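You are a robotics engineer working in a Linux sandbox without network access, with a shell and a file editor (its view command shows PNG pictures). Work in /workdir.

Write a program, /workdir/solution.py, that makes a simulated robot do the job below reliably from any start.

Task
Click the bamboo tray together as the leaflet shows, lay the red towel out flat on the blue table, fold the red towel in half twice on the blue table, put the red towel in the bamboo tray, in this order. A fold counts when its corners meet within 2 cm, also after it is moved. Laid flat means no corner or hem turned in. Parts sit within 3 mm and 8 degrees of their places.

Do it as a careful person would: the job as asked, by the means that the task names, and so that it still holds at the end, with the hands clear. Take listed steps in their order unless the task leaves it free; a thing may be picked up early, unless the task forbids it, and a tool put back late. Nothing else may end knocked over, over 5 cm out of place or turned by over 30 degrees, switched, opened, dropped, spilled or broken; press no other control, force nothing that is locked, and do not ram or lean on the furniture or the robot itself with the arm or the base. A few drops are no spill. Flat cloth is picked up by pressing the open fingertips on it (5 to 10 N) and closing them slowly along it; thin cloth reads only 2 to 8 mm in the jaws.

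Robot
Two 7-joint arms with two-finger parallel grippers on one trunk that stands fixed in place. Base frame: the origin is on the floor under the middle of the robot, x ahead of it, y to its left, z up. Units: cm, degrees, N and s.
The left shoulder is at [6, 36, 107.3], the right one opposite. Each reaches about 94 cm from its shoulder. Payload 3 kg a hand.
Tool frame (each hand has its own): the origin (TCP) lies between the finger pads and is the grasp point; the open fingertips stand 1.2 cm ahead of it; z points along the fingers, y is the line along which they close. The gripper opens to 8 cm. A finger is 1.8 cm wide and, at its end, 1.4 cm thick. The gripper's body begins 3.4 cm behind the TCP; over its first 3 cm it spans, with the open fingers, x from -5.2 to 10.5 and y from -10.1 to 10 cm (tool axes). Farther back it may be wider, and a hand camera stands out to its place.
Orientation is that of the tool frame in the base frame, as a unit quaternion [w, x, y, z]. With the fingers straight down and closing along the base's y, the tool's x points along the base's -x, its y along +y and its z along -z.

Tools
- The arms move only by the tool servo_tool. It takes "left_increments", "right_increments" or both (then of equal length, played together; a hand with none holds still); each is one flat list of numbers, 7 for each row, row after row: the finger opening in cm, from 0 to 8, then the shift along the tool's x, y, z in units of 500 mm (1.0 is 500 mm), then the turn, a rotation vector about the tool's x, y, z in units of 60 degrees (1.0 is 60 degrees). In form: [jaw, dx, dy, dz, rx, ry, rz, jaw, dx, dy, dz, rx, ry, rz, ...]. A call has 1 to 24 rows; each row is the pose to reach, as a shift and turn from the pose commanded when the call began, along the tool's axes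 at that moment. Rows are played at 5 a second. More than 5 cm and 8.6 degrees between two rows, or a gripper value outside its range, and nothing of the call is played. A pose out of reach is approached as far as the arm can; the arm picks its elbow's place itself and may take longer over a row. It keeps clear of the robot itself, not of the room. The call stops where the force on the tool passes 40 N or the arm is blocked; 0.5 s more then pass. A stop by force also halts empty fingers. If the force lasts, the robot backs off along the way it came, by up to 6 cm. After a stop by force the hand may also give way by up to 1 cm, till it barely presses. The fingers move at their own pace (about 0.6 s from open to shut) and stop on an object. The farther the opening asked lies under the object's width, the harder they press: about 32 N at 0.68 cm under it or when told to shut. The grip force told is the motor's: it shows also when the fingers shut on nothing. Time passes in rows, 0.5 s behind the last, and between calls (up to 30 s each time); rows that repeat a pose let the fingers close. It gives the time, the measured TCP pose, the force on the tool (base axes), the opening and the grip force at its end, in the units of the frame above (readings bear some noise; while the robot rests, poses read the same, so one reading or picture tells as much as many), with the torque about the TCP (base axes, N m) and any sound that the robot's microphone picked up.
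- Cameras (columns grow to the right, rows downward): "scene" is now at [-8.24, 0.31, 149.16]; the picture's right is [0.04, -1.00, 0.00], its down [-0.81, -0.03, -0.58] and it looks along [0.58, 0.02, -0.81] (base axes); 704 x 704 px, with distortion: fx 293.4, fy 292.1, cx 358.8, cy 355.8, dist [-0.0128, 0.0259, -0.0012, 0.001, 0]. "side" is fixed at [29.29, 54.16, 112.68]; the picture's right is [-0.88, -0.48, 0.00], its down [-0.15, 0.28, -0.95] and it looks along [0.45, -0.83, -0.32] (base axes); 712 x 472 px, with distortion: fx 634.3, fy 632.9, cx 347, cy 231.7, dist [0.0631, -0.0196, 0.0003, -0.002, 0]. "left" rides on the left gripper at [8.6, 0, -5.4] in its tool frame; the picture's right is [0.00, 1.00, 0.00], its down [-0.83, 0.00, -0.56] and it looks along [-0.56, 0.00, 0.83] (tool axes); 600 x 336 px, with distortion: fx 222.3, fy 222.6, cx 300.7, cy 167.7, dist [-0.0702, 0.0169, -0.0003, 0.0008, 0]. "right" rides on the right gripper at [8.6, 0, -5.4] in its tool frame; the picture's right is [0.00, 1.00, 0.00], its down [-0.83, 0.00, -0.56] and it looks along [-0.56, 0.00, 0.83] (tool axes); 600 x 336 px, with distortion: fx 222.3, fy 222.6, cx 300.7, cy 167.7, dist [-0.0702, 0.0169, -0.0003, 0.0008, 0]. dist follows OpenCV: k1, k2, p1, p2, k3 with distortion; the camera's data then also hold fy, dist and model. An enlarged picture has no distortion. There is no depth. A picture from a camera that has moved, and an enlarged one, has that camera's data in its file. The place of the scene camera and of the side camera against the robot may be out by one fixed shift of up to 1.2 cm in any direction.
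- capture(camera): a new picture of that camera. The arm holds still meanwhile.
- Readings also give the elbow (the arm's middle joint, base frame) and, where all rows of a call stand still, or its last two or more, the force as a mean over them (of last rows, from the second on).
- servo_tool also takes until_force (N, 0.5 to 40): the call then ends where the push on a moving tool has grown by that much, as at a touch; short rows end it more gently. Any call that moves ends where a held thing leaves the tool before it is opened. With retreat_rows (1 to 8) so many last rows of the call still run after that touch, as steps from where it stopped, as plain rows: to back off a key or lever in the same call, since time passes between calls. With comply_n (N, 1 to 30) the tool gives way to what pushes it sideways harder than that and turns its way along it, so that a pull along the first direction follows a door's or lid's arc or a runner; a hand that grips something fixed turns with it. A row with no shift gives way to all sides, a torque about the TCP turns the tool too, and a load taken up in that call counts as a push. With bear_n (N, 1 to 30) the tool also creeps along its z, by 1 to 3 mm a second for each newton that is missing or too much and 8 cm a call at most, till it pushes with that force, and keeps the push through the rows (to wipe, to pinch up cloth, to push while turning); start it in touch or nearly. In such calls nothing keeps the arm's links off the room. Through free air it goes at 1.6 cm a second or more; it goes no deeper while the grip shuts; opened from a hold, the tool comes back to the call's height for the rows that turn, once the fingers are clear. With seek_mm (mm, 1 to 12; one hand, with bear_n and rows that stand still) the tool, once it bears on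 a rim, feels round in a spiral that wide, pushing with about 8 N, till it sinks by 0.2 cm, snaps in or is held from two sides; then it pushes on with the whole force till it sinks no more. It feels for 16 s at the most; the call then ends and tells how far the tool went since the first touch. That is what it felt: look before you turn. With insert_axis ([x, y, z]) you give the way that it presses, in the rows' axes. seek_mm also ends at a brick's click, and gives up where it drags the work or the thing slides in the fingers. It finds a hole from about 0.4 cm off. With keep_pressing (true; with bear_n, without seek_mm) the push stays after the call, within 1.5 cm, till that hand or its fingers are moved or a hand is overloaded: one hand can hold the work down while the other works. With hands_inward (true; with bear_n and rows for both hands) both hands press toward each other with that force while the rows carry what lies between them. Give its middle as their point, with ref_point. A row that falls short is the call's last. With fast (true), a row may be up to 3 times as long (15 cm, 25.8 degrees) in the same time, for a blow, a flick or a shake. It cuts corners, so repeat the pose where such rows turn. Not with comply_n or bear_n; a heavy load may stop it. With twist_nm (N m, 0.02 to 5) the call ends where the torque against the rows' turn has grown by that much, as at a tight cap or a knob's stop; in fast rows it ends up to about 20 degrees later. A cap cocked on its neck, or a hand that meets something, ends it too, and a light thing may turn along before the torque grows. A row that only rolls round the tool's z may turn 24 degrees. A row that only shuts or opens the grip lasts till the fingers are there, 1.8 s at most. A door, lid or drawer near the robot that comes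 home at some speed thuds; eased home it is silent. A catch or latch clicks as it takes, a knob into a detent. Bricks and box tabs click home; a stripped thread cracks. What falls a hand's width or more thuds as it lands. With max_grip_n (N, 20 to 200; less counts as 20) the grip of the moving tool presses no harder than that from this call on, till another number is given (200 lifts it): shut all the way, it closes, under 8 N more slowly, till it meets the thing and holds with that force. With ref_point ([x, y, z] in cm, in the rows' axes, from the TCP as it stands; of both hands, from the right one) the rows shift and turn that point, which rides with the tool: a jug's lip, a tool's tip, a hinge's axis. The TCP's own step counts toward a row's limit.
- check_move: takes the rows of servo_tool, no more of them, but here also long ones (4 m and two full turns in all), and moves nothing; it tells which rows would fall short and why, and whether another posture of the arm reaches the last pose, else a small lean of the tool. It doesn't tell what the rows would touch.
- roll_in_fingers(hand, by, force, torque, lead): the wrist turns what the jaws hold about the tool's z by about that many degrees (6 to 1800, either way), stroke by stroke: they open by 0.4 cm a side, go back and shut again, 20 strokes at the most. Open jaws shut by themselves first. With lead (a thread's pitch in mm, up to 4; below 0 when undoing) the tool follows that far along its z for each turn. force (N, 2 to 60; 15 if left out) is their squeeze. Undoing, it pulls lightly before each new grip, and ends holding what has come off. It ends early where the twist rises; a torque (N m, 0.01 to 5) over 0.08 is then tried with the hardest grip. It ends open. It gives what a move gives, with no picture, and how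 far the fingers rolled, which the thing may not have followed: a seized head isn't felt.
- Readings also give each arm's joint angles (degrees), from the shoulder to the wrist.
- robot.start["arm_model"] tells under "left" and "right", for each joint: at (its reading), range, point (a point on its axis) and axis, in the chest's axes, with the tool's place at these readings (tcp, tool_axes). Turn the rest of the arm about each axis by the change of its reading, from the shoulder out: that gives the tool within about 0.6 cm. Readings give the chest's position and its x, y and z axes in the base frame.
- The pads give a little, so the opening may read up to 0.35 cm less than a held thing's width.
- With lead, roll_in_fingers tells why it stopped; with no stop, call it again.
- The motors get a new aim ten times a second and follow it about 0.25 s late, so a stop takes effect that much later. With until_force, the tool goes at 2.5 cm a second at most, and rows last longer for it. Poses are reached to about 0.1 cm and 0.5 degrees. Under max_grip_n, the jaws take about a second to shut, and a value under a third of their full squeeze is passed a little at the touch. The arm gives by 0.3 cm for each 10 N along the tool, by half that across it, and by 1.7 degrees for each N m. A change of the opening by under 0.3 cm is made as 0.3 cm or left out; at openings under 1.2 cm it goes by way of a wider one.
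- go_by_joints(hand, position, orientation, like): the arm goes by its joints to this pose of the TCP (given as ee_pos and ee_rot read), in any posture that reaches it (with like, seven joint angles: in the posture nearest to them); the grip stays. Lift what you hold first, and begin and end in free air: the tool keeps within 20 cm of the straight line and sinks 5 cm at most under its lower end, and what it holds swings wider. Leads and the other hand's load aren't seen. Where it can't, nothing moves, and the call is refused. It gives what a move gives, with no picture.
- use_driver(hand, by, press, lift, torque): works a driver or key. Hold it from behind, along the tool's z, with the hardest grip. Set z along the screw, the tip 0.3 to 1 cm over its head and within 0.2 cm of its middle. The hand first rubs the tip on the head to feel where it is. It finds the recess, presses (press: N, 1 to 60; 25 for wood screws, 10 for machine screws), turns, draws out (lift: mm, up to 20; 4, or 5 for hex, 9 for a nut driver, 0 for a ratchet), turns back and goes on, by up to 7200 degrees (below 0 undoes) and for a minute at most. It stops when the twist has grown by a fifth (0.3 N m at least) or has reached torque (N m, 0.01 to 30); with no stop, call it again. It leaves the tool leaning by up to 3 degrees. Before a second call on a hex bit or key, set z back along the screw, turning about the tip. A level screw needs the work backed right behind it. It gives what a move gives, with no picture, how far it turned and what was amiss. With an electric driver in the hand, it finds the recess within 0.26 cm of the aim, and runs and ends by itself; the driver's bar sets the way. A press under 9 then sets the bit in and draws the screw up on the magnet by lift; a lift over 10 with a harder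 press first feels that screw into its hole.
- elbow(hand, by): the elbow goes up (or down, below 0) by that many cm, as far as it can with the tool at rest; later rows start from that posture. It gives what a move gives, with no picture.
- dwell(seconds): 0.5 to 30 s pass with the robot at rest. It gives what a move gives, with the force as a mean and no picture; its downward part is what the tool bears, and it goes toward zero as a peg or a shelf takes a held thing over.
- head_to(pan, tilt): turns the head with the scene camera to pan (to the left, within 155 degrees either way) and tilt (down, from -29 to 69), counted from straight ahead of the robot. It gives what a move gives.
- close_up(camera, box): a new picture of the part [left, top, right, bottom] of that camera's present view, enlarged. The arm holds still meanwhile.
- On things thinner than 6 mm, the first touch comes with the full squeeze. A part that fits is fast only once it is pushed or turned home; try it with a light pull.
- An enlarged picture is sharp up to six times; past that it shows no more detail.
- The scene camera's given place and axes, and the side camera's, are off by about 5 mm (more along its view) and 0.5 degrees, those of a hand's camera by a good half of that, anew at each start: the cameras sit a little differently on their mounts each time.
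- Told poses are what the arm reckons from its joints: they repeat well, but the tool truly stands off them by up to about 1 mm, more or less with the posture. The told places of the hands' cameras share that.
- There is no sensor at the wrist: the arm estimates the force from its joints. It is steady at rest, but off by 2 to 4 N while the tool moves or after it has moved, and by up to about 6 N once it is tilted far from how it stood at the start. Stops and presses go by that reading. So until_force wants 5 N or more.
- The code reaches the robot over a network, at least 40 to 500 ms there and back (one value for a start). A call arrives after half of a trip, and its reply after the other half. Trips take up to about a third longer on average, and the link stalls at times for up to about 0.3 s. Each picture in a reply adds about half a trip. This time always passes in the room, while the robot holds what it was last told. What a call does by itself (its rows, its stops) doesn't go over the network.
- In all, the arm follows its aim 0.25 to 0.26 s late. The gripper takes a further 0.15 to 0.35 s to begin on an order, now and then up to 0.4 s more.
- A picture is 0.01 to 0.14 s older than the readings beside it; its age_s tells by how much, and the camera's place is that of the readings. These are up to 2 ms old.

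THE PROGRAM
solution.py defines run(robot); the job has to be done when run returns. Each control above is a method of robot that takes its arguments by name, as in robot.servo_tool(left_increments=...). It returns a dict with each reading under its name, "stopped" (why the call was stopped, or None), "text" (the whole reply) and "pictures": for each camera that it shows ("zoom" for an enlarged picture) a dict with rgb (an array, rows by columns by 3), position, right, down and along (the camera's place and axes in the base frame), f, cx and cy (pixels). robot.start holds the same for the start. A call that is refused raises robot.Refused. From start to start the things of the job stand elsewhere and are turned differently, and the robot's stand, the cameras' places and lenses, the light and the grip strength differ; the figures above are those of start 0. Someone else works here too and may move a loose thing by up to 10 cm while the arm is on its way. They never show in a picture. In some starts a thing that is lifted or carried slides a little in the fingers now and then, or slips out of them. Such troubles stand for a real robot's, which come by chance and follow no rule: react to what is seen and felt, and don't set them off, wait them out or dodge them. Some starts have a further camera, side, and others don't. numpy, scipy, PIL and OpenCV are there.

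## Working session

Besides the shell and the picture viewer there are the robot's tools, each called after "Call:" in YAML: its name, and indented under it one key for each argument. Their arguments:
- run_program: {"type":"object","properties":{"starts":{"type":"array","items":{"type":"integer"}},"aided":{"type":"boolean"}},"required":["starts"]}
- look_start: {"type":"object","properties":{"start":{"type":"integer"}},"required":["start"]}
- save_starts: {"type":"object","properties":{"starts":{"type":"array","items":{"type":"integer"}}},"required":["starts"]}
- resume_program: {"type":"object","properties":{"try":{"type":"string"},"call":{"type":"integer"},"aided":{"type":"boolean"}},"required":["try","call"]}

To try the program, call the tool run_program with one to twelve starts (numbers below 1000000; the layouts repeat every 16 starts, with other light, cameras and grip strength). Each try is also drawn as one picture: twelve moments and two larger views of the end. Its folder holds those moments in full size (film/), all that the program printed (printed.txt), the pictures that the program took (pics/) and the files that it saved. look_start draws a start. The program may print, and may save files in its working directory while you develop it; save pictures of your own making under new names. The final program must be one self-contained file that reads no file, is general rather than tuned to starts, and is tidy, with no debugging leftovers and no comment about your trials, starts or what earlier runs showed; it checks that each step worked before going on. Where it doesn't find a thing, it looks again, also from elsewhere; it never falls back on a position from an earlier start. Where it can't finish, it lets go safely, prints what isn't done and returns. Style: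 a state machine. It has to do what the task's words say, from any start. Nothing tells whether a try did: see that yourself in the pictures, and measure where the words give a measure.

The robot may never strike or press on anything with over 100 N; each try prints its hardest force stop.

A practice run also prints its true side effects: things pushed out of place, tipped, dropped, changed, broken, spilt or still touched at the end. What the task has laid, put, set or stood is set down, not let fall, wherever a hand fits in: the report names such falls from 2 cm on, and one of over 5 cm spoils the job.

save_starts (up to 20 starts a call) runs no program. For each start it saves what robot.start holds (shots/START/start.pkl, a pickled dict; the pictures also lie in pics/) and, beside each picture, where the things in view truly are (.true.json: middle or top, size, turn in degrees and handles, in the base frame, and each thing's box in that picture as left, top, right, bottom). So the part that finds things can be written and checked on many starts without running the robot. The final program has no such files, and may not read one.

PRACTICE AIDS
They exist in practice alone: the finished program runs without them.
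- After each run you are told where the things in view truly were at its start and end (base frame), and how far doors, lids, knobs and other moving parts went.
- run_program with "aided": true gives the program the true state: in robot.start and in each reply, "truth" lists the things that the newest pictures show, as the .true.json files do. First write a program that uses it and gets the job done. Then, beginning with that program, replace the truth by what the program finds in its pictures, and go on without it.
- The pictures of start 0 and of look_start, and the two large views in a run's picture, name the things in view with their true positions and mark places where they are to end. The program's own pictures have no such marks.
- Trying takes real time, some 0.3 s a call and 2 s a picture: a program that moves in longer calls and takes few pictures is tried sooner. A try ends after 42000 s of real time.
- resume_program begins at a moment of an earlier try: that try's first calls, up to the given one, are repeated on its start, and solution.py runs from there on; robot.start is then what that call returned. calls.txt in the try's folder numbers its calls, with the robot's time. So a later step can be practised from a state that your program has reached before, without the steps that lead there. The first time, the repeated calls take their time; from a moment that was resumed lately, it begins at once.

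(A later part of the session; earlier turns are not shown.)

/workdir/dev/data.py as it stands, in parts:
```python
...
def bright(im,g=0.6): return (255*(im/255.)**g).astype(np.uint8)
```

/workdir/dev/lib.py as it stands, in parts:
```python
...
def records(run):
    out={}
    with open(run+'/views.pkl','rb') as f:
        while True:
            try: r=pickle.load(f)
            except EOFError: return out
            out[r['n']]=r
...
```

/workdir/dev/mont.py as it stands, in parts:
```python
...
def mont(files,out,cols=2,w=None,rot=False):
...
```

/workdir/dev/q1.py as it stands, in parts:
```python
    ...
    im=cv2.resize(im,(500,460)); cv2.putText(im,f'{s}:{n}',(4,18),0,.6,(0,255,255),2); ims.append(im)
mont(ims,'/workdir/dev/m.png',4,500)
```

Call:
run_program:
  starts: [384,385,386,387,388,390,392,393,394,397,398,399]
  aided: true

```text
start 384: the program ran to its end; ended at 502 s after 292 calls; force stops 0; side effects: none; picture: runs/040_start384/film.png
truly, at the start (base frame, cm): bamboo tray middle [73.0, -53.0, 75.7], turned -104.0 degrees; back board middle [76.8, -27.6, 76.6], turned -92.0 degrees; name block middle [67.9, -29.5, 76.1], turned -69.0 degrees; black side rail middle [76.1, -12.9, 74.8], turned -117.0 degrees; black side rail middle [51.1, -20.6, 74.8], turned -170.0 degrees; red towel middle [68.8, 11.5, 74.1], its own corners [[49.5, -12.9, 74.1], [84.3, -14.3, 76.0], [87.9, 34.9, 74.1], [52.5, 37.0, 74.1]], 100% lying open; blue table top [81.5, -15.0, 74.0], turned -90.0 degrees; bamboo tray top [73.0, -53.0, 74.6], turned -104.0 degrees
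truly, at the end (base frame, cm): bamboo tray middle [66.7, -50.3, 75.7], turned -106.0 degrees; back board middle [81.5, -54.4, 77.2], turned -106.0 degrees; name block middle [51.9, -46.1, 76.7], turned 74.0 degrees; black side rail middle [58.1, 16.3, 76.4], turned 108.0 degrees; black side rail middle [63.6, -61.5, 78.2], turned -106.0 degrees; red towel middle [65.1, 26.5, 74.6], its own corners [[53.8, 0.2, 74.1], [55.3, 14.1, 74.2], [88.3, 43.2, 74.1], [54.0, 50.0, 74.1]], 62% lying open; blue table top [81.5, -15.0, 74.0], turned -90.0 degrees; bamboo tray top [66.7, -50.3, 74.6], turned -106.0 degrees
insert: the block has not gone down into its slot
recover: what the hand held has slipped out of it
pick: what the hand held has slipped out of it
insert: the block has not gone down into its slot
stand_up: what the hand held has slipped out of it
draw_towel_aside: the rail is not in sight
draw_towel_aside: the rail is not in sight
draw_towel_aside: the rail is not in sight
draw_towel_aside: the rail is not in sight
draw_towel_aside: the rail is not in sight
draw_towel_aside: the rail is not in sight
draw_towel_aside: the rail is not in sight
draw_towel_aside: the rail is not in sight
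draw_towel_aside: the rail is not in sight
Not done: click in the rail, lay the towel flat, fold it, fold it again, put it in the tray.

start 385: the program ran to its end; ended at 418 s after 223 calls; force stops 0; side effects: none; picture: runs/040_start385/film.png
truly, at the start (base frame, cm): bamboo tray middle [58.2, -40.4, 75.7], turned 73.0 degrees; back board middle [66.3, -9.3, 76.7], turned -92.0 degrees; name block middle [56.6, -13.0, 76.1], turned -89.0 degrees; black side rail middle [74.2, -6.9, 74.8], turned 10.0 degrees; black side rail middle [40.4, -14.1, 75.7], turned -119.0 degrees; red towel middle [53.7, 18.5, 74.1], its own corners [[31.8, -3.6, 74.1], [66.9, -8.9, 74.1], [75.2, 39.6, 74.1], [40.2, 45.7, 74.1]], 100% lying open; blue table top [66.5, -5.0, 74.0], turned -90.0 degrees; bamboo tray top [58.2, -40.4, 74.6], turned 73.0 degrees
truly, at the end (base frame, cm): bamboo tray middle [50.1, -32.9, 75.7], turned -1.0 degrees; back board middle [50.2, -17.5, 77.2], turned 179.0 degrees; name block middle [49.9, -48.3, 76.7], turned -180.0 degrees; black side rail middle [38.4, -32.8, 78.2], turned 179.0 degrees; black side rail middle [61.8, -33.0, 78.2], turned 179.0 degrees; red towel middle [48.5, -32.8, 75.1], its own corners [[39.9, -21.2, 75.0], [40.0, -21.1, 74.8], [40.2, -21.1, 74.7], [40.6, -20.9, 75.2]], 26% lying open; blue table top [66.5, -5.0, 74.0], turned -90.0 degrees; bamboo tray top [50.1, -32.9, 74.6], turned -1.0 degrees

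start 386: the program ran to its end; ended at 534 s after 246 calls; force stops 0; side effects: none; picture: runs/040_start386/film.png
truly, at the start (base frame, cm): bamboo tray middle [66.9, -37.5, 75.7], turned 35.0 degrees; back board middle [64.8, -7.1, 76.6], turned -109.0 degrees; name block middle [71.9, -3.6, 76.2], turned -118.0 degrees; black side rail middle [50.4, -4.5, 74.8], turned 86.0 degrees; black side rail middle [49.9, -11.4, 74.8], turned 86.0 degrees; red towel middle [63.8, 24.7, 74.1], its own corners [[45.8, -0.7, 74.1], [81.2, -0.6, 74.1], [81.4, 49.2, 74.1], [45.9, 49.3, 74.1]], 100% lying open; blue table top [76.5, 0.0, 74.0], turned -90.0 degrees; bamboo tray top [66.9, -37.5, 74.6], turned 35.0 degrees
truly, at the end (base frame, cm): bamboo tray middle [54.8, -25.6, 75.7], turned 0.0 degrees; back board middle [54.9, -10.2, 77.2], turned 179.0 degrees; name block middle [54.7, -41.0, 76.7], turned -180.0 degrees; black side rail middle [66.5, -25.7, 78.2], turned 0.0 degrees; black side rail middle [43.1, -25.5, 78.2], turned 0.0 degrees; red towel middle [53.4, -25.4, 75.2], its own corners [[44.5, -14.0, 75.0], [44.7, -13.9, 74.9], [44.7, -14.0, 74.7], [45.4, -13.7, 75.2]], 26% lying open; blue table top [76.5, 0.0, 74.0], turned -90.0 degrees; bamboo tray top [54.8, -25.6, 74.6], turned 0.0 degrees
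pick: the fingers do not get down round the rail

start 387: the program ran to its end; ended at 562 s after 288 calls; force stops 0; side effects: none; picture: runs/040_start387/film.png
truly, at the start (base frame, cm): bamboo tray middle [64.5, -40.5, 75.7], turned 79.0 degrees; back board middle [78.5, -9.9, 76.6], turned -61.0 degrees; name block middle [50.6, -4.5, 76.2], turned -173.0 degrees; black side rail middle [69.9, 1.7, 74.8], turned 92.0 degrees; black side rail middle [58.4, -17.8, 74.8], turned -100.0 degrees; red towel middle [64.2, 21.8, 74.2], its own corners [[52.9, -6.9, 74.1], [86.9, 1.2, 74.4], [75.5, 49.8, 74.1], [41.0, 41.4, 74.1]], 100% lying open; blue table top [76.5, -5.0, 74.0], turned -90.0 degrees; bamboo tray top [64.5, -40.5, 74.6], turned 79.0 degrees; leaflet middle [94.9, -18.5, 87.3], turned -90.0 degrees
truly, at the end (base frame, cm): bamboo tray middle [54.8, -25.7, 75.7], turned 0.0 degrees; back board middle [54.9, -10.3, 77.2], turned 179.0 degrees; name block middle [54.7, -41.1, 76.7], turned -180.0 degrees; black side rail middle [66.5, -25.8, 78.2], turned 0.0 degrees; black side rail middle [43.1, -25.6, 78.2], turned 0.0 degrees; red towel middle [54.0, -25.4, 75.0], its own corners [[45.2, -14.2, 75.0], [44.6, -14.2, 74.9], [45.0, -14.4, 74.7], [45.3, -14.0, 75.2]], 27% lying open; blue table top [76.5, -5.0, 74.0], turned -90.0 degrees; bamboo tray top [54.8, -25.7, 74.6], turned 0.0 degrees

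start 388: the program ran to its end; ended at 557 s after 295 calls; force stops 0; side effects: none; picture: runs/040_start388/film.png
truly, at the start (base frame, cm): bamboo tray middle [60.2, -40.1, 75.7], turned 30.0 degrees; back board middle [67.3, -5.2, 76.6], turned -83.0 degrees; name block middle [72.2, -3.0, 76.1], turned -103.0 degrees; black side rail middle [46.3, -0.1, 74.8], turned -93.0 degrees; black side rail middle [57.2, -9.5, 74.8], turned 180.0 degrees; red towel middle [59.0, 20.1, 75.9], its own corners [[49.6, 30.2, 76.2], [51.1, 10.4, 74.1], [70.0, 12.7, 74.5], [70.1, 26.8, 74.1]], 23% lying open; blue table top [71.5, 0.0, 74.0], turned -90.0 degrees; bamboo tray top [60.2, -40.1, 74.6], turned 30.0 degrees; leaflet middle [92.3, 0.7, 87.3], turned -95.0 degrees
truly, at the end (base frame, cm): bamboo tray middle [50.0, -27.5, 75.7], turned -1.0 degrees; back board middle [50.2, -12.1, 77.2], turned 180.0 degrees; name block middle [49.9, -42.9, 76.7], turned -180.0 degrees; black side rail middle [38.3, -27.4, 78.2], turned 179.0 degrees; black side rail middle [61.7, -27.7, 78.2], turned -1.0 degrees; red towel middle [48.6, -27.5, 75.0], its own corners [[39.5, -15.6, 74.7], [40.7, -15.7, 75.2], [40.4, -16.1, 75.1], [40.1, -16.2, 74.9]], 26% lying open; blue table top [71.5, 0.0, 74.0], turned -90.0 degrees; bamboo tray top [50.0, -27.5, 74.6], turned -1.0 degrees
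fold_again: the right arm finds no posture: it found no way there; nothing moved

start 390: the program ran to its end; ended at 612 s after 291 calls; force stops 0; side effects: none; picture: runs/040_start390/film.png
truly, at the start (base frame, cm): bamboo tray middle [71.5, -47.8, 75.7], turned 87.0 degrees; back board middle [75.6, -14.5, 76.6], turned -64.0 degrees; name block middle [59.4, -23.1, 76.1], turned -168.0 degrees; black side rail middle [68.0, 1.6, 74.8], turned -95.0 degrees; black side rail middle [59.7, -13.1, 74.8], turned 65.0 degrees; red towel middle [64.0, 15.1, 75.9], its own corners [[54.6, 25.2, 76.2], [56.1, 5.4, 74.1], [75.0, 7.8, 74.5], [75.1, 21.8, 74.1]], 23% lying open; blue table top [76.5, -5.0, 74.0], turned -90.0 degrees; bamboo tray top [71.5, -47.8, 74.6], turned 87.0 degrees; leaflet middle [92.9, 1.9, 87.3], turned -83.0 degrees
truly, at the end (base frame, cm): bamboo tray middle [54.8, -24.9, 75.7], turned 0.0 degrees; back board middle [54.9, -9.5, 77.2], turned 179.0 degrees; name block middle [54.7, -40.3, 76.7], turned -180.0 degrees; black side rail middle [66.5, -25.0, 78.2], turned 0.0 degrees; black side rail middle [43.1, -24.8, 78.2], turned 180.0 degrees; red towel middle [53.7, -24.9, 75.0], its own corners [[45.1, -12.9, 74.7], [46.0, -13.0, 75.5], [45.2, -13.6, 75.0], [45.1, -13.4, 74.9]], 26% lying open; blue table top [76.5, -5.0, 74.0], turned -90.0 degrees; bamboo tray top [54.8, -24.9, 74.6], turned 0.0 degrees

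start 392: the program ran to its end; ended at 473 s after 258 calls; force stops 1, the hardest at 72 N; side effects: none; picture: runs/040_start392/film.png
truly, at the start (base frame, cm): bamboo tray middle [63.9, -47.9, 75.7], turned -11.0 degrees; back board middle [70.4, -18.9, 76.6], turned -84.0 degrees; name block middle [79.3, -24.4, 76.1], turned 34.0 degrees; black side rail middle [43.3, -19.7, 74.8], turned 38.0 degrees; black side rail middle [61.4, -16.2, 74.8], turned 142.0 degrees; red towel middle [60.0, 10.6, 74.1], its own corners [[48.7, -18.4, 74.1], [82.8, -10.1, 74.1], [71.3, 38.5, 74.1], [36.8, 30.2, 74.1]], 100% lying open; blue table top [71.5, -15.0, 74.0], turned -90.0 degrees; bamboo tray top [63.9, -47.9, 74.6], turned -11.0 degrees
truly, at the end (base frame, cm): bamboo tray middle [50.0, -29.5, 75.7], turned -1.0 degrees; back board middle [50.2, -14.1, 77.2], turned 0.0 degrees; name block middle [49.8, -44.9, 76.7], turned 0.0 degrees; black side rail middle [38.3, -29.3, 78.2], turned -1.0 degrees; black side rail middle [61.7, -29.6, 78.2], turned -1.0 degrees; red towel middle [48.5, -29.2, 75.2], its own corners [[39.7, -17.7, 75.0], [40.1, -17.6, 74.9], [40.1, -17.7, 74.7], [40.5, -17.4, 75.2]], 26% lying open; blue table top [71.5, -15.0, 74.0], turned -90.0 degrees; bamboo tray top [50.0, -29.5, 74.6], turned -1.0 degrees

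start 393: the program ran to its end; ended at 588 s after 302 calls; force stops 0; side effects: none; picture: runs/040_start393/film.png
truly, at the start (base frame, cm): bamboo tray middle [68.0, -25.5, 75.7], turned -90.0 degrees; back board middle [76.1, 1.4, 76.6], turned -78.0 degrees; name block middle [71.3, -9.1, 76.1], turned -176.0 degrees; black side rail middle [64.1, 10.3, 74.8], turned 99.0 degrees; black side rail middle [51.6, -5.8, 75.7], turned -83.0 degrees; red towel middle [64.0, 25.0, 75.9], its own corners [[54.7, 35.1, 76.2], [56.1, 15.4, 74.1], [75.0, 17.7, 74.5], [75.1, 31.8, 74.1]], 23% lying open; blue table top [76.5, 5.0, 74.0], turned -90.0 degrees; bamboo tray top [68.0, -25.5, 74.6], turned -90.0 degrees; leaflet middle [91.2, 11.1, 87.3], turned -93.0 degrees
truly, at the end (base frame, cm): bamboo tray middle [54.7, -24.9, 75.7], turned -1.0 degrees; back board middle [54.8, -9.5, 77.2], turned 0.0 degrees; name block middle [54.5, -40.2, 76.7], turned -1.0 degrees; black side rail middle [66.4, -25.0, 78.2], turned -1.0 degrees; black side rail middle [43.0, -24.8, 78.2], turned -1.0 degrees; red towel middle [53.6, -24.9, 75.1], its own corners [[44.8, -13.0, 74.7], [46.3, -12.7, 75.1], [45.1, -13.6, 75.2], [45.1, -13.5, 74.9]], 27% lying open; blue table top [76.5, 5.0, 74.0], turned -90.0 degrees; bamboo tray top [54.7, -24.9, 74.6], turned -1.0 degrees
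align: what the hand held has slipped out of it

start 394: the program ran to its end; ended at 708 s after 330 calls; force stops 0; side effects: none; picture: runs/040_start394/film.png
truly, at the start (base frame, cm): bamboo tray middle [61.8, -47.8, 75.7], turned 172.0 degrees; back board middle [72.8, -8.7, 76.6], turned -81.0 degrees; name block middle [80.6, -15.3, 76.1], turned 27.0 degrees; black side rail middle [53.4, -20.7, 74.8], turned -115.0 degrees; black side rail middle [58.3, -5.4, 74.8], turned 95.0 degrees; red towel middle [64.0, 10.1, 75.9], its own corners [[54.6, 20.2, 76.2], [56.1, 0.4, 74.1], [75.0, 2.7, 74.5], [75.1, 16.8, 74.1]], 23% lying open; bamboo tray top [61.8, -47.8, 74.6], turned 172.0 degrees
truly, at the end (base frame, cm): bamboo tray middle [54.8, -25.1, 75.7], turned -180.0 degrees; back board middle [54.8, -40.5, 77.2], turned -179.0 degrees; name block middle [54.8, -9.7, 76.7], turned -1.0 degrees; black side rail middle [43.1, -25.1, 78.2], turned 180.0 degrees; black side rail middle [66.5, -25.1, 78.2], turned 0.0 degrees; red towel middle [53.5, -24.8, 75.0], its own corners [[44.7, -12.9, 74.7], [45.7, -12.9, 75.2], [44.8, -13.4, 75.1], [44.7, -13.5, 74.9]], 26% lying open; blue table top [76.5, -10.0, 74.0], turned -90.0 degrees; bamboo tray top [54.8, -25.1, 74.6], turned -180.0 degrees
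insert: the board has not gone down into its slot
stand_up: what the hand held has slipped out of it
pick: the fingers do not get down round the rail

start 397: the program ran to its end; ended at 609 s after 291 calls; force stops 0; side effects: none; picture: runs/040_start397/film.png
truly, at the start (base frame, cm): bamboo tray middle [68.3, -33.5, 75.7], turned -17.0 degrees; back board middle [77.5, -0.6, 76.6], turned -86.0 degrees; name block middle [74.1, 3.6, 76.1], turned 92.0 degrees; black side rail middle [56.3, 10.6, 74.8], turned -84.0 degrees; black side rail middle [56.9, -6.3, 74.8], turned -111.0 degrees; red towel middle [64.0, 25.1, 75.9], its own corners [[54.6, 35.2, 76.2], [56.1, 15.4, 74.1], [75.0, 17.8, 74.5], [75.1, 31.8, 74.1]], 23% lying open; blue table top [76.5, 5.0, 74.0], turned -90.0 degrees; bamboo tray top [68.3, -33.5, 74.6], turned -17.0 degrees
truly, at the end (base frame, cm): bamboo tray middle [54.9, -24.2, 75.7], turned 0.0 degrees; back board middle [55.1, -8.8, 77.2], turned 0.0 degrees; name block middle [54.8, -39.6, 76.7], turned 0.0 degrees; black side rail middle [43.2, -24.1, 78.2], turned 180.0 degrees; black side rail middle [66.6, -24.3, 78.2], turned 180.0 degrees; red towel middle [53.5, -24.3, 75.0], its own corners [[44.6, -12.4, 74.7], [45.7, -12.4, 75.2], [45.2, -12.9, 75.2], [44.9, -13.0, 74.9]], 27% lying open; blue table top [76.5, 5.0, 74.0], turned -90.0 degrees; bamboo tray top [54.9, -24.2, 74.6], turned 0.0 degrees

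start 398: the program ran to its end; ended at 505 s after 267 calls; force stops 0; side effects: none; picture: runs/040_start398/film.png
truly, at the start (base frame, cm): bamboo tray middle [75.2, -42.1, 75.7], turned 173.0 degrees; back board middle [83.8, -10.7, 76.6], turned -94.0 degrees; name block middle [72.6, -15.4, 76.1], turned 92.0 degrees; black side rail middle [58.5, -4.8, 74.8], turned 95.0 degrees; black side rail middle [61.2, -18.7, 74.8], turned -97.0 degrees; red towel middle [66.2, 19.3, 74.1], its own corners [[42.5, 3.4, 69.2], [71.2, -10.8, 74.1], [92.2, 34.5, 74.1], [59.8, 49.0, 74.1]], 100% lying open; blue table top [81.5, -5.0, 74.0], turned -90.0 degrees; bamboo tray top [75.2, -42.1, 74.6], turned 173.0 degrees
truly, at the end (base frame, cm): bamboo tray middle [59.5, -21.9, 75.7], turned -179.0 degrees; back board middle [59.7, -37.3, 77.2], turned -179.0 degrees; name block middle [59.4, -6.5, 76.7], turned 0.0 degrees; black side rail middle [71.2, -21.8, 78.2], turned 1.0 degrees; black side rail middle [47.8, -22.0, 78.2], turned -179.0 degrees; red towel middle [58.7, -21.8, 75.1], its own corners [[49.5, -10.8, 75.0], [50.1, -10.3, 74.9], [50.1, -10.3, 74.7], [50.4, -10.4, 75.2]], 26% lying open; blue table top [81.5, -5.0, 74.0], turned -90.0 degrees; bamboo tray top [59.5, -21.9, 74.6], turned -179.0 degrees

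start 399: the program ran to its end; ended at 682 s after 317 calls; force stops 0; side effects: none; picture: runs/040_start399/film.png
truly, at the start (base frame, cm): bamboo tray middle [67.3, -50.5, 75.7], turned -105.0 degrees; back board middle [76.5, -15.5, 76.6], turned -115.0 degrees; name block middle [62.4, -28.2, 76.1], turned 123.0 degrees; black side rail middle [52.8, -10.2, 74.8], turned 79.0 degrees; black side rail middle [48.9, -25.7, 74.8], turned 131.0 degrees; red towel middle [64.0, 5.0, 75.9], its own corners [[54.7, 15.1, 76.2], [56.1, -4.6, 74.1], [75.0, -2.3, 74.5], [75.1, 11.8, 74.1]], 23% lying open; blue table top [76.5, -15.0, 74.0], turned -90.0 degrees; bamboo tray top [67.3, -50.5, 74.6], turned -105.0 degrees
truly, at the end (base frame, cm): bamboo tray middle [54.9, -23.7, 75.7], turned -179.0 degrees; back board middle [55.1, -39.1, 77.2], turned -179.0 degrees; name block middle [54.7, -8.3, 76.7], turned -180.0 degrees; black side rail middle [66.6, -23.5, 78.2], turned 1.0 degrees; black side rail middle [43.2, -23.9, 78.2], turned -179.0 degrees; red towel middle [53.7, -23.7, 75.1], its own corners [[44.8, -12.1, 74.7], [45.5, -11.9, 75.2], [45.0, -12.4, 75.2], [44.8, -12.6, 74.8]], 27% lying open; blue table top [76.5, -15.0, 74.0], turned -90.0 degrees; bamboo tray top [54.9, -23.7, 74.6], turned -179.0 degrees
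pick: what the hand held has slipped out of it
```

```bash
cd /workdir; grep -v "joints\|effort\|== draw_tray\|== recover\|  grasp" runs/040_start384/log.txt | cut -c1-230 | sed -n '8,150p'
```

```text
  28.0 == find_parts 0 0
  28.0   tray in view 7 1.60 [-0.08 -0.07  0.09] err [-0.11 -0.09 -0.07] yaw -0.1 tilt 0/0.0
  28.0   seen 8 board 1.60 [ 76.77 -27.57  74.  ] False err [0.03 0.03 0.  ] yaw -0.3 tilt 0/0.0
  28.0   seen 8 rail 0.77 [ 75.11 -17.05  75.  ] True err [ 0.61 -0.1  -2.47] yaw 21.8 tilt 94/94.0
  28.0   slide [ 72.97 -53.02  74.  ] [ 66.97 -49.02  74.  ] 1.46
  41.8   tray in view 9 1.68 [0.09 0.04 0.06] err [ 0.06  0.01 -0.07] yaw -0.1 tilt 0/0.0
  55.1   tray in view 10 1.68 [ 0.18  0.07 -0.2 ] err [ 0.15  0.05 -0.07] yaw -0.4 tilt 0/0.0
  55.1 == pick 0 0
  60.5   close 11 1.54 [ 0.02 -0.1  -0.18] err [ 0.05 -0.07  0.  ] yaw -0.5 tilt 0/0.0
  67.4   gripped 1.15 41.10 [-0.7  1.5 -0.8]
  69.0 == align 0 0
  72.8   tray in view 12 1.62 [-0.1  -0.03 -0.02] err [ 0.05  0.02 -0.07] yaw -0.4 tilt 0/0.0
  77.2   held 13 0.69 [ 0.01  0.04 -0.06  0.03] before err [ 0.01 -0.05 -0.02] yaw -0.1 tilt 1/0.1 after err [-0.01 -0.01  0.04] yaw -0.1 tilt 1/0.1
  77.2   low 0.92 [ 0.01  0.05 -0.02] err [ 0.05  0.07 -0.07] yaw -0.4 tilt 0/0.0
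  77.2 == insert 0 0
  84.5   slid [-0.08 -0.01  0.06  0.44 -0.34  0.18] [-0.2  4.7 -0.3]
  87.8   swung [ 0.47 -0.04 -0.06 -0.3   0.23 -0.32] [0.6 1.8 0.7]
  89.6   home [ 0.53  0.04 -0.03 -0.39  0.16 -0.23] [-2.   1.6 10.9]
  93.8   seated 14 err [ 0.52  0.06 -0.  ] yaw 0.6 tilt 0/0.0 err [-0.05  0.46 -0.07] yaw 0.6 tilt 0/0.0
  93.8 == find_parts 1 0
  98.1   tray in view 15 1.58 [-0.06 -0.5  -0.46] err [-0.11 -0.04 -0.07] yaw 0.1 tilt 0/0.0
  98.1   seen 16 rail 0.76 [ 75.16 -17.05  75.  ] True err [ 0.56 -0.1  -2.47] yaw 21.8 tilt 94/94.0
  98.1   seen 16 block 1.49 [ 67.83 -29.5   74.  ] False err [0.02 0.07 0.  ] yaw 0.9 tilt 0/0.0
  98.1 == pick 1 0
 109.5   close 17 1.05 [-0.14 -0.14 -0.99] err [-0.11 -0.07  0.  ] yaw -0.1 tilt 0/0.0
 116.3   gripped 1.22 41.10 [1.7 0.5 1.7]
 117.8 == align 1 0
 124.4   tray in view 18 1.58 [ 0.01 -0.45 -0.57] err [-0.04  0.01 -0.07] yaw -0.0 tilt 0/0.0
 128.6   held 19 0.87 [-0.02 -0.   -0.05  0.02] before err [-0.1  -0.03 -0.04] yaw -0.2 tilt 1/0.3 after err [-0.12 -0.02  0.01] yaw -0.2 tilt 1/0.3
 128.6   low 0.90 [0.02 0.01 0.04] err [-0.03  0.02 -0.07] yaw 0.0 tilt 0/0.0
 128.6 == insert 1 0
 136.2   slid [-0.07  0.    0.   -0.09 -0.04  0.3 ] [ 0.   3.2 -1.2]
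 139.6   swung [ 0.5  -0.   -0.68 -0.16  0.04 -0.18] [ 1.7  1.6 -0.3]
 141.3   home [ 0.58  0.03 -0.98 -0.07  0.11 -0.27] [-2.   0.  13.1]
 141.3 TROUBLE the block has not gone down into its slot
 142.8      ! {} ['stopped in row 4 (right hand): the held thing left the tool; the commanded pose is now the measured one'] [] 
 142.8 TROUBLE what the hand held has slipped out of it
 142.8 == find_again 1 0
 147.7   tray in view 20 1.56 [-0.13 -0.44  0.89] err [-0.04 -0.08 -0.07] yaw -0.1 tilt 0/0.0
 152.8   near 21 (np.float64(1.4), array([ 52.88, -46.35,  74.6 ]), np.False_, 'err [ 0.04 -1.12 -0.9 ] yaw -16.1 tilt 14/0.0') (np.float64(0.57), array([ 51.77, -45.93,  74.6 ]), np.False_, 'err [-0.14  0.1  -0.9 ] yaw 5.5 tilt 1
 152.8 == pick 1 0
 158.7   close 22 1.25 [ 0.88  1.08 13.93] err [ 0.88 -0.26 -0.9 ] yaw -2.2 tilt 14/0.0
 165.6   gripped 1.22 41.10 [-0.5  2.1 -0.5]
 167.2      ! {} ['stopped in row 4 (right hand): the held thing left the tool; the commanded pose is now the measured one'] [] 
 167.2 TROUBLE what the hand held has slipped out of it
 167.2 == find_again 1 0
 171.5   tray in view 23 1.53 [ 0.02 -0.92 -1.1 ] err [-0.02 -0.07 -0.07] yaw -0.1 tilt 0/0.0
 176.8   near 24 (np.float64(1.67), array([ 53.83, -44.94,  74.6 ]), np.False_, 'err [ 0.23 -2.15 -1.8 ] yaw 0.9 tilt 0/0.0') (np.float64(0.42), array([ 52.41, -46.11,  74.6 ]), np.False_, 'err [-1.25 -1.1  -1.8 ] yaw -0.2 tilt 0/
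 176.8 == pick 1 0
 182.8   close 25 1.28 [0.57 2.03 0.49] err [ 0.81 -0.12 -1.8 ] yaw 1.4 tilt 0/0.0
 189.7   gripped 1.22 40.50 [-0.9  0.6  1.6]
 191.2 == align 1 0
 194.4   tray in view 26 1.55 [ 0.07  0.04 -0.11] err [ 0.05 -0.04 -0.07] yaw -0.2 tilt 0/0.0
 198.7   held 27 0.71 [ 0.47  0.03 -1.82  1.31] before err [ 0.7   0.01 -1.85] yaw -0.4 tilt 0/0.5 after err [ 0.19  0.03 -0.03] yaw -0.4 tilt 0/1.1
 198.7   low 0.91 [0.   0.08 0.07] err [ 0.02  0.04 -0.07] yaw -0.1 tilt 0/0.0
 198.7 == insert 1 0
 206.0   slid [ 0.02 -0.04  0.01  0.22  0.23  0.23] [-0.1 -3.1  0.8]
 209.1   swung [-0.51  0.03 -0.85 -0.05 -0.15 -0.11] [ 0.2  1.8 -0.1]
 210.9   home [-0.62  0.07 -1.14 -0.02  0.01 -0.02] [-2.8  2.7 11.2]
 210.9 TROUBLE the block has not gone down into its slot
 223.6 == find_again 1 0
 227.9   tray in view 28 1.58 [-0.14  0.14 -0.63] err [-0.03 -0.11 -0.07] yaw 0.3 tilt 0/0.0
 232.6   near 29 (np.float64(1.13), array([ 66.34, -50.08,  74.6 ]), np.False_, 'err [-0.16  0.03 -0.  ] yaw 0.0 tilt 0/0.0')
 232.6 == pick 1 0
 237.9   close 30 1.11 [ 0.02 -0.06  0.28] err [-0.14 -0.02 -0.  ] yaw 0.3 tilt 0/0.0
 244.8   gripped 1.12 40.70 [0.7 0.  2.1]
 246.3 == align 1 0
 251.3   tray in view 31 1.57 [-0.07  0.22 -0.73] err [ 0.04 -0.02 -0.07] yaw 0.2 tilt 0/0.0
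 255.6   held 32 0.87 [-0.04  0.01  0.07 -0.04] before err [-0.09  0.06  0.04] yaw 0.5 tilt 0/0.3 after err [-0.13  0.04 -0.03] yaw 0.5 tilt 0/0.2
 255.6   low 0.90 [0.02 0.05 0.04] err [ 0.04  0.03 -0.07] yaw 0.2 tilt 0/0.0
 255.6 == insert 1 0
 263.0   slid [-0.08  0.   -0.01  0.44  0.03 -0.17] [0.4 3.2 1. ]
 266.3   swung [ 0.38 -0.02 -0.03 -0.16 -0.02 -0.22] [ 0.2 -1.1  2.6]
 268.1   home [ 0.48  0.01  0.04 -0.16 -0.02 -0.29] [-3.9  0.9 11.7]
 272.9   seated 33 err [-0.6   0.03 -0.  ] yaw 0.2 tilt 0/0.0 err [ 0.02  0.44 -0.07] yaw -0.8 tilt 0/0.0
 272.9 == find_parts 2 0
 277.2   tray in view 34 1.59 [-0.06 -0.52  1.  ] err [-0.04 -0.08 -0.07] yaw 0.2 tilt 0/0.0
 277.2   seen 35 rail 1.46 [ 52.72 -20.28  75.  ] True err [-0.04  0.08  0.09] yaw -0.1 tilt 94/94.0
 277.2   seen 35 rail 0.77 [ 75.11 -17.05  75.  ] True err [ 0.6  -0.1  -2.48] yaw 21.7 tilt 94/94.0
 277.2 == pick 2 0
 285.9   close 36 1.31 [ 0.05 -0.01  0.01] err [ 0.01  0.07 -0.06] yaw -0.2 tilt 94/94.0
 292.5   gripped 1.12 40.70 [-0.4  0.7  1.6]
 294.0 == stand_up 2 0
 309.9   left holds 1.44 [-1.  -1.5 -0.3] [-1.7  2.3 -0.8]
 317.5   right holds 1.41 [-0.1 -1.1  1. ] [ 1.  -0.6  0.5]
 321.4 == align 2 0
 327.4   tray in view 37 1.55 [ 0.03 -0.43  0.87] err [ 0.05  0.01 -0.07] yaw 0.1 tilt 0/0.0
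 331.7   held 38 0.74 [-0.09 -0.09 -0.01 -0.02] before err [ 0.06 -0.04 -0.2 ] yaw 0.2 tilt 0/0.4 after err [-0.03  0.05 -0.19] yaw 0.2 tilt 0/0.5
 331.7   low 0.68 [ 0.01 -0.02  0.02] err [ 0.06 -0.01 -0.07] yaw 0.1 tilt 0/0.0
 331.7 == insert 2 0
 336.1   eased [-0.02  0.   -0.48  0.17 -0.15 -0.1 ] [ 0.5  1.9 -0.8]
 338.0      ! {'bear_n': 12} ['heard: snap'] [] 
 338.0   pressed 12 [-0.07 -0.05  0.2  -0.04 -0.    0.02] [-2.4  1.1 10.3]
 342.2   seated 39 err [0.02 0.09 0.05] yaw 0.1 tilt 0/0.0 err [ 0.06 -0.01 -0.07] yaw 0.1 tilt 0/0.0
 342.2 == find_parts 3 0
 345.1   tray in view 40 1.57 [-0.08 -0.04  0.19] err [-0.02 -0.05 -0.07] yaw 0.3 tilt 0/0.0
 345.1   seen 41 rail 0.76 [ 75.14 -17.05  75.  ] True err [ 0.57 -0.1  -2.48] yaw 21.7 tilt 94/94.0
 345.1   seen 44 rail 1.27 [ 74.97 -17.04  75.  ] True err [ 0.75 -0.1  -2.48] yaw 21.7 tilt 94/94.0
 345.1 == pick 3 0
 354.9   close 45 0.55 [-0.64  0.   -0.07] err [ 0.18 -0.1  -2.44] yaw 22.7 tilt 94/94.0
 354.9   near 45 (np.float64(0.74), array([ 77.08, -11.23,  75.  ]), np.True_, 'err [ 0.1   0.06 -0.19] yaw -0.6 tilt 94/94.0')
 354.9 == find_parts 3 0
 358.9   tray in view 46 1.57 [-0.1  -0.04  0.19] err [-0.03 -0.05 -0.07] yaw 0.3 tilt 0/0.0
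 358.9   seen 47 rail 0.78 [ 75.15 -17.06  75.  ] True err [ 0.56 -0.1  -2.48] yaw 21.7 tilt 94/94.0
 358.9   seen 50 rail 1.27 [ 74.97 -17.04  75.  ] True err [ 0.74 -0.1  -2.48] yaw 21.7 tilt 94/94.0
 358.9 == pick 3 0
 368.5   close 51 0.55 [-0.53  0.   -0.06] err [ 0.27 -0.1  -2.46] yaw 22.5 tilt 94/94.0
 368.5   near 51 (np.float64(0.73), array([ 77.12, -11.23,  75.  ]), np.True_, 'err [ 0.12  0.06 -0.21] yaw -0.7 tilt 94/94.0')
 380.2   gripped 1.25 40.90 [ 0.1 -0.2  2.7]
 381.8 == stand_up 3 0
 399.2   left holds 1.50 [ 4.2 -1.4 -0.3] [-4.   0.3  6.2]
 401.1      ! {} ['stopped in row 1 (left hand): the held thing left the tool; the commanded pose is now the measured one'] [] 
 401.1 TROUBLE what the hand held has slipped out of it
 401.1 == find_again 3 0
 404.3   tray in view 52 1.57 [-0.09 -0.04  0.19] err [-0.03 -0.05 -0.07] yaw 0.3 tilt 0/0.0
 409.7   near 53 (np.float64(1.0), array([58.45,  0.41, 74.  ]), np.False_, 'err [ 1.3   0.08 -0.75] yaw 0.5 tilt 174/0.0')
 409.7 == pick 3 0
 414.8   close 54 0.61 [-1.22 -0.35  0.9 ] err [ 0.08 -0.27 -0.75] yaw 1.4 tilt 174/0.0
 414.8   near 54 (np.float64(0.5), array([59.42,  0.67, 74.  ]), np.False_, 'err [ 2.28 -0.28 -0.75] yaw 5.4 tilt 174/0.0')
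 414.8 == draw_towel_aside 3 0
 424.7   towel 55 0.60 [40.08 14.02 43.86 34.14] [ 3.12 27.56  7.88  0.75] 5.48
 424.7    seen [ 54.74  32.5   52.24  -7.5   65.24 -12.75  87.99  24.75] true [55.9, -16.5, 74.1, 54.9, -2.8, 74.2, 88.2, 24.4, 74.1, 54.1, 32.6, 74.1] 78.80 0.61
 431.5     down [(np.float64(0.22), np.float64(4.2))] 
 435.3     bore [(array([63.65, 40.91, 74.21]), np.float64(4.3), 1.31)]
 436.4 == find_parts 3 0
 439.2   tray in view 56 1.57 [-0.09 -0.04  0.19] err [-0.03 -0.05 -0.07] yaw 0.3 tilt 0/0.0
 439.2   seen 57 rail 0.78 [59.81 10.99 74.  ] False err [ 2.21  0.36 -0.65] yaw -0.2 tilt 176/0.0
 439.2   red 0.13
 439.2   seen 60 rail 0.93 [58.17 10.42 74.  ] False err [ 0.47  0.3  -0.65] yaw -1.2 tilt 176/0.0
 439.2   red 0.18
 439.2 == draw_towel_aside 3 0
 439.2   towel 61 0.62 [44.3  11.52 47.12 34.37] [ 3.25 25.69 11.06  1.31] 4.18
 439.2    seen [54.24 43.25 52.24 -1.   63.49 -3.5  87.99 36.75] true [53.5, -6.1, 74.1, 55.0, 7.7, 74.2, 88.3, 36.4, 74.1, 54.0, 43.7, 74.1] 78.20 0.63
 451.1     down [(np.float64(0.21), np.float64(2.8))] 
 454.8     bore [(array([63.57, 47.17, 74.18]), np.float64(3.2), 1.25)]
 456.0 == find_parts 3 0
 458.8   tray in view 62 1.57 [-0.09 -0.04  0.2 ] err [-0.02 -0.05 -0.07] yaw 0.3 tilt 0/0.0
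 458.8   seen 66 rail 0.97 [59.68 17.15 74.  ] False err [ 1.76  0.33 -0.65] yaw -0.5 tilt 176/0.0
 458.8   red 0.14
 458.8 == draw_towel_aside 3 0
 458.8   towel 67 0.61 [45.02 11.14 46.99 34.37] [ 1.12 23.44 11.88  1.56] 4.05
 458.8    seen [54.24 49.75 52.74  4.75 63.74  3.   87.99 43.25] true [53.8, 0.2, 74.1, 55.3, 14.1, 74.2, 88.3, 43.2, 74.1, 54.0, 50.0, 74.1] 78.10 0.62
 458.8 TROUBLE the rail is not in sight
```

View /workdir/runs/040_start384/film.png

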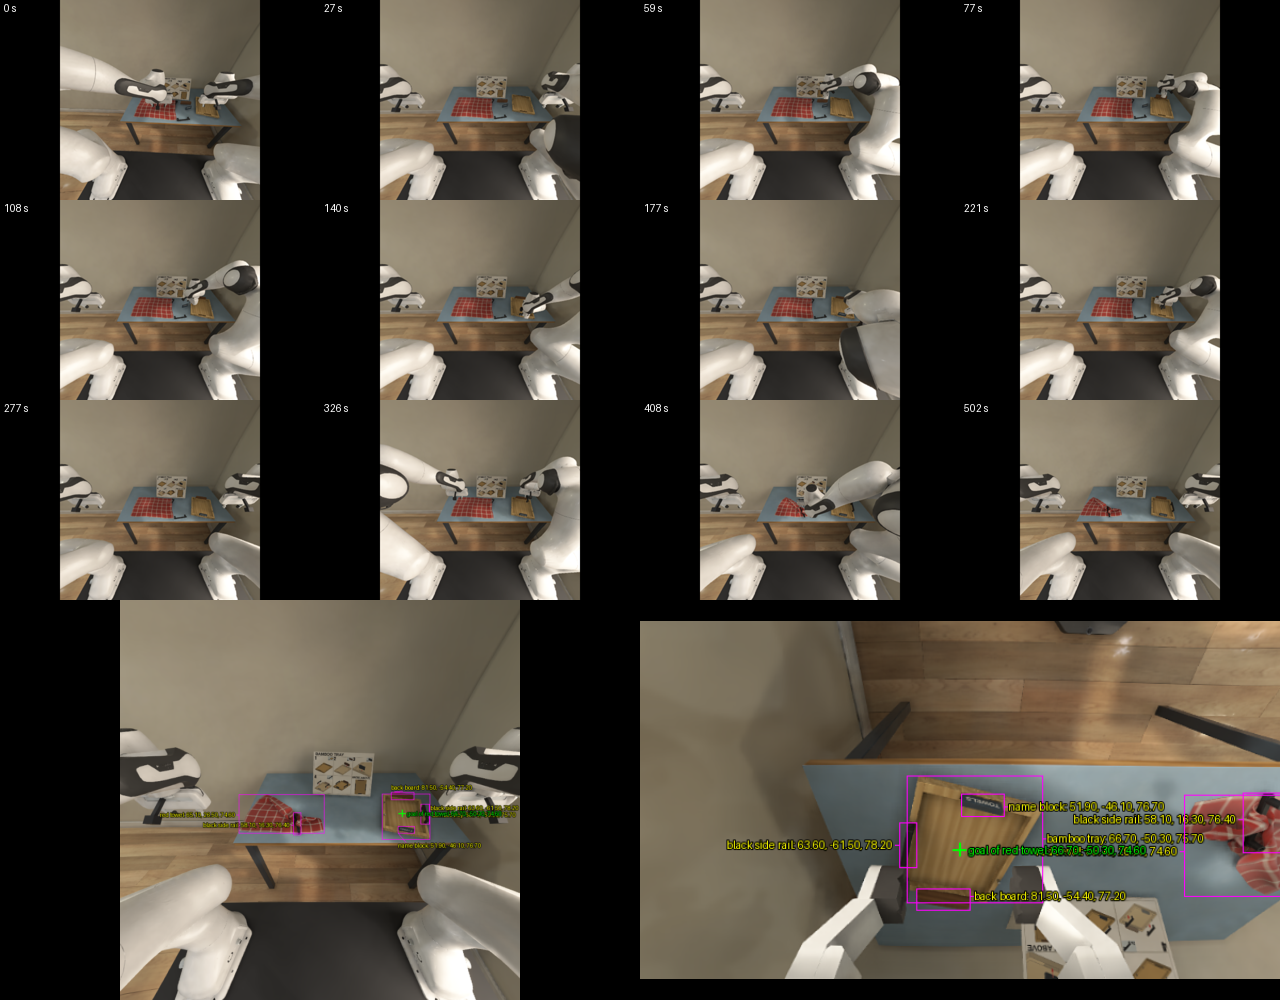

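```bash
cd /workdir/dev; python3 - <<'E'
from lib import *
R=records('/workdir/runs/040_start384'); ims=[]
for n in (19,21,22,27,44,45,53,54,66):
    im=bright(cv2.imdecode(R[n]['pic']['rgb'],1)[...,::-1],.7).copy(); cv2.putText(im,str(n),(4,18),0,.6,(0,255,255),2); ims.append(im)
mont(ims,'/workdir/dev/m.png',3,600)
E
sed -n '1,/^class Outline/p' ../src/d_find.py | sed -n '/def part_colour/,$p'
```

```text
def part_colour(view, kind, point, tray):
    """Where a view has the colour of a part; in front of the tray, the part has to stand out from bamboo."""
    differs = ramp(view.red - 0.3 * view.yellow, 0.22, 0.27) if kind == "board" else ramp(view.yellow, 0.36, 0.26)
    return np.where(covered(view, [(TRAY, tray)], 0), differs, view.colour(kind, view.scale(point)))


def find_part(view, kind, middle, floor, region, tray, others):
    """The likeliest pose of a kind of part in a region of a floor, and its score; others are known things."""
    scale = view.scale(middle)
    unexplained = ~covered(view, others + [(TRAY, tray)] * int(floor == TOP), 3)
    free = unexplained & ~towel_mask(view, scale)
    colour = part_colour(view, kind, middle, tray) * free
    edges = blur(np.abs(view.grain(1)) * free, 0.6 * scale)
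    hint = (blur(colour, 1) > 0.5) & (edges > 0.06)
    if kind == "block":
        hint |= (edges > 0.15) & free & (view.colour("table") > 0.5)
    found = [(None, 0.0)]
    for lying in (False, True):
        poses = [resting(kind, lying, yaw, floor) for yaw in range(0, 360 if lying else 180, 5)]
        for patch in patches(view, lambda points, uv: sample(hint, uv) & region(points),
                             middle_of(kind, poses[0])[2], 0.45, 3)[:5]:
            if len(patch) > 15:
                found.append(search(view, SHAPES[kind], poses, patch * [1, 1, 0], colour, 0.45, 3, (), unexplained))
    return max(found, key=lambda item: item[1])


def widest_four(hull):
    """The four points of a convex ring that span the largest area: near left, near right, far right, far left."""
    lever = np.cross(hull[None, :, None] - hull[:, None, None], hull[None, None] - hull[:, None, None])[..., 2]
    a, c = np.unravel_index(np.ptp(lever, axis=2).argmax(), lever.shape[:2])
    four = hull[[a, lever[a, c].argmin(), c, lever[a, c].argmax()]]
    return max((np.roll(four, k, 0) for k in range(4)),
               key=lambda ring: sum(corner @ toward(135 + 90 * k) for k, corner in enumerate(ring)))


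class Outline:
```

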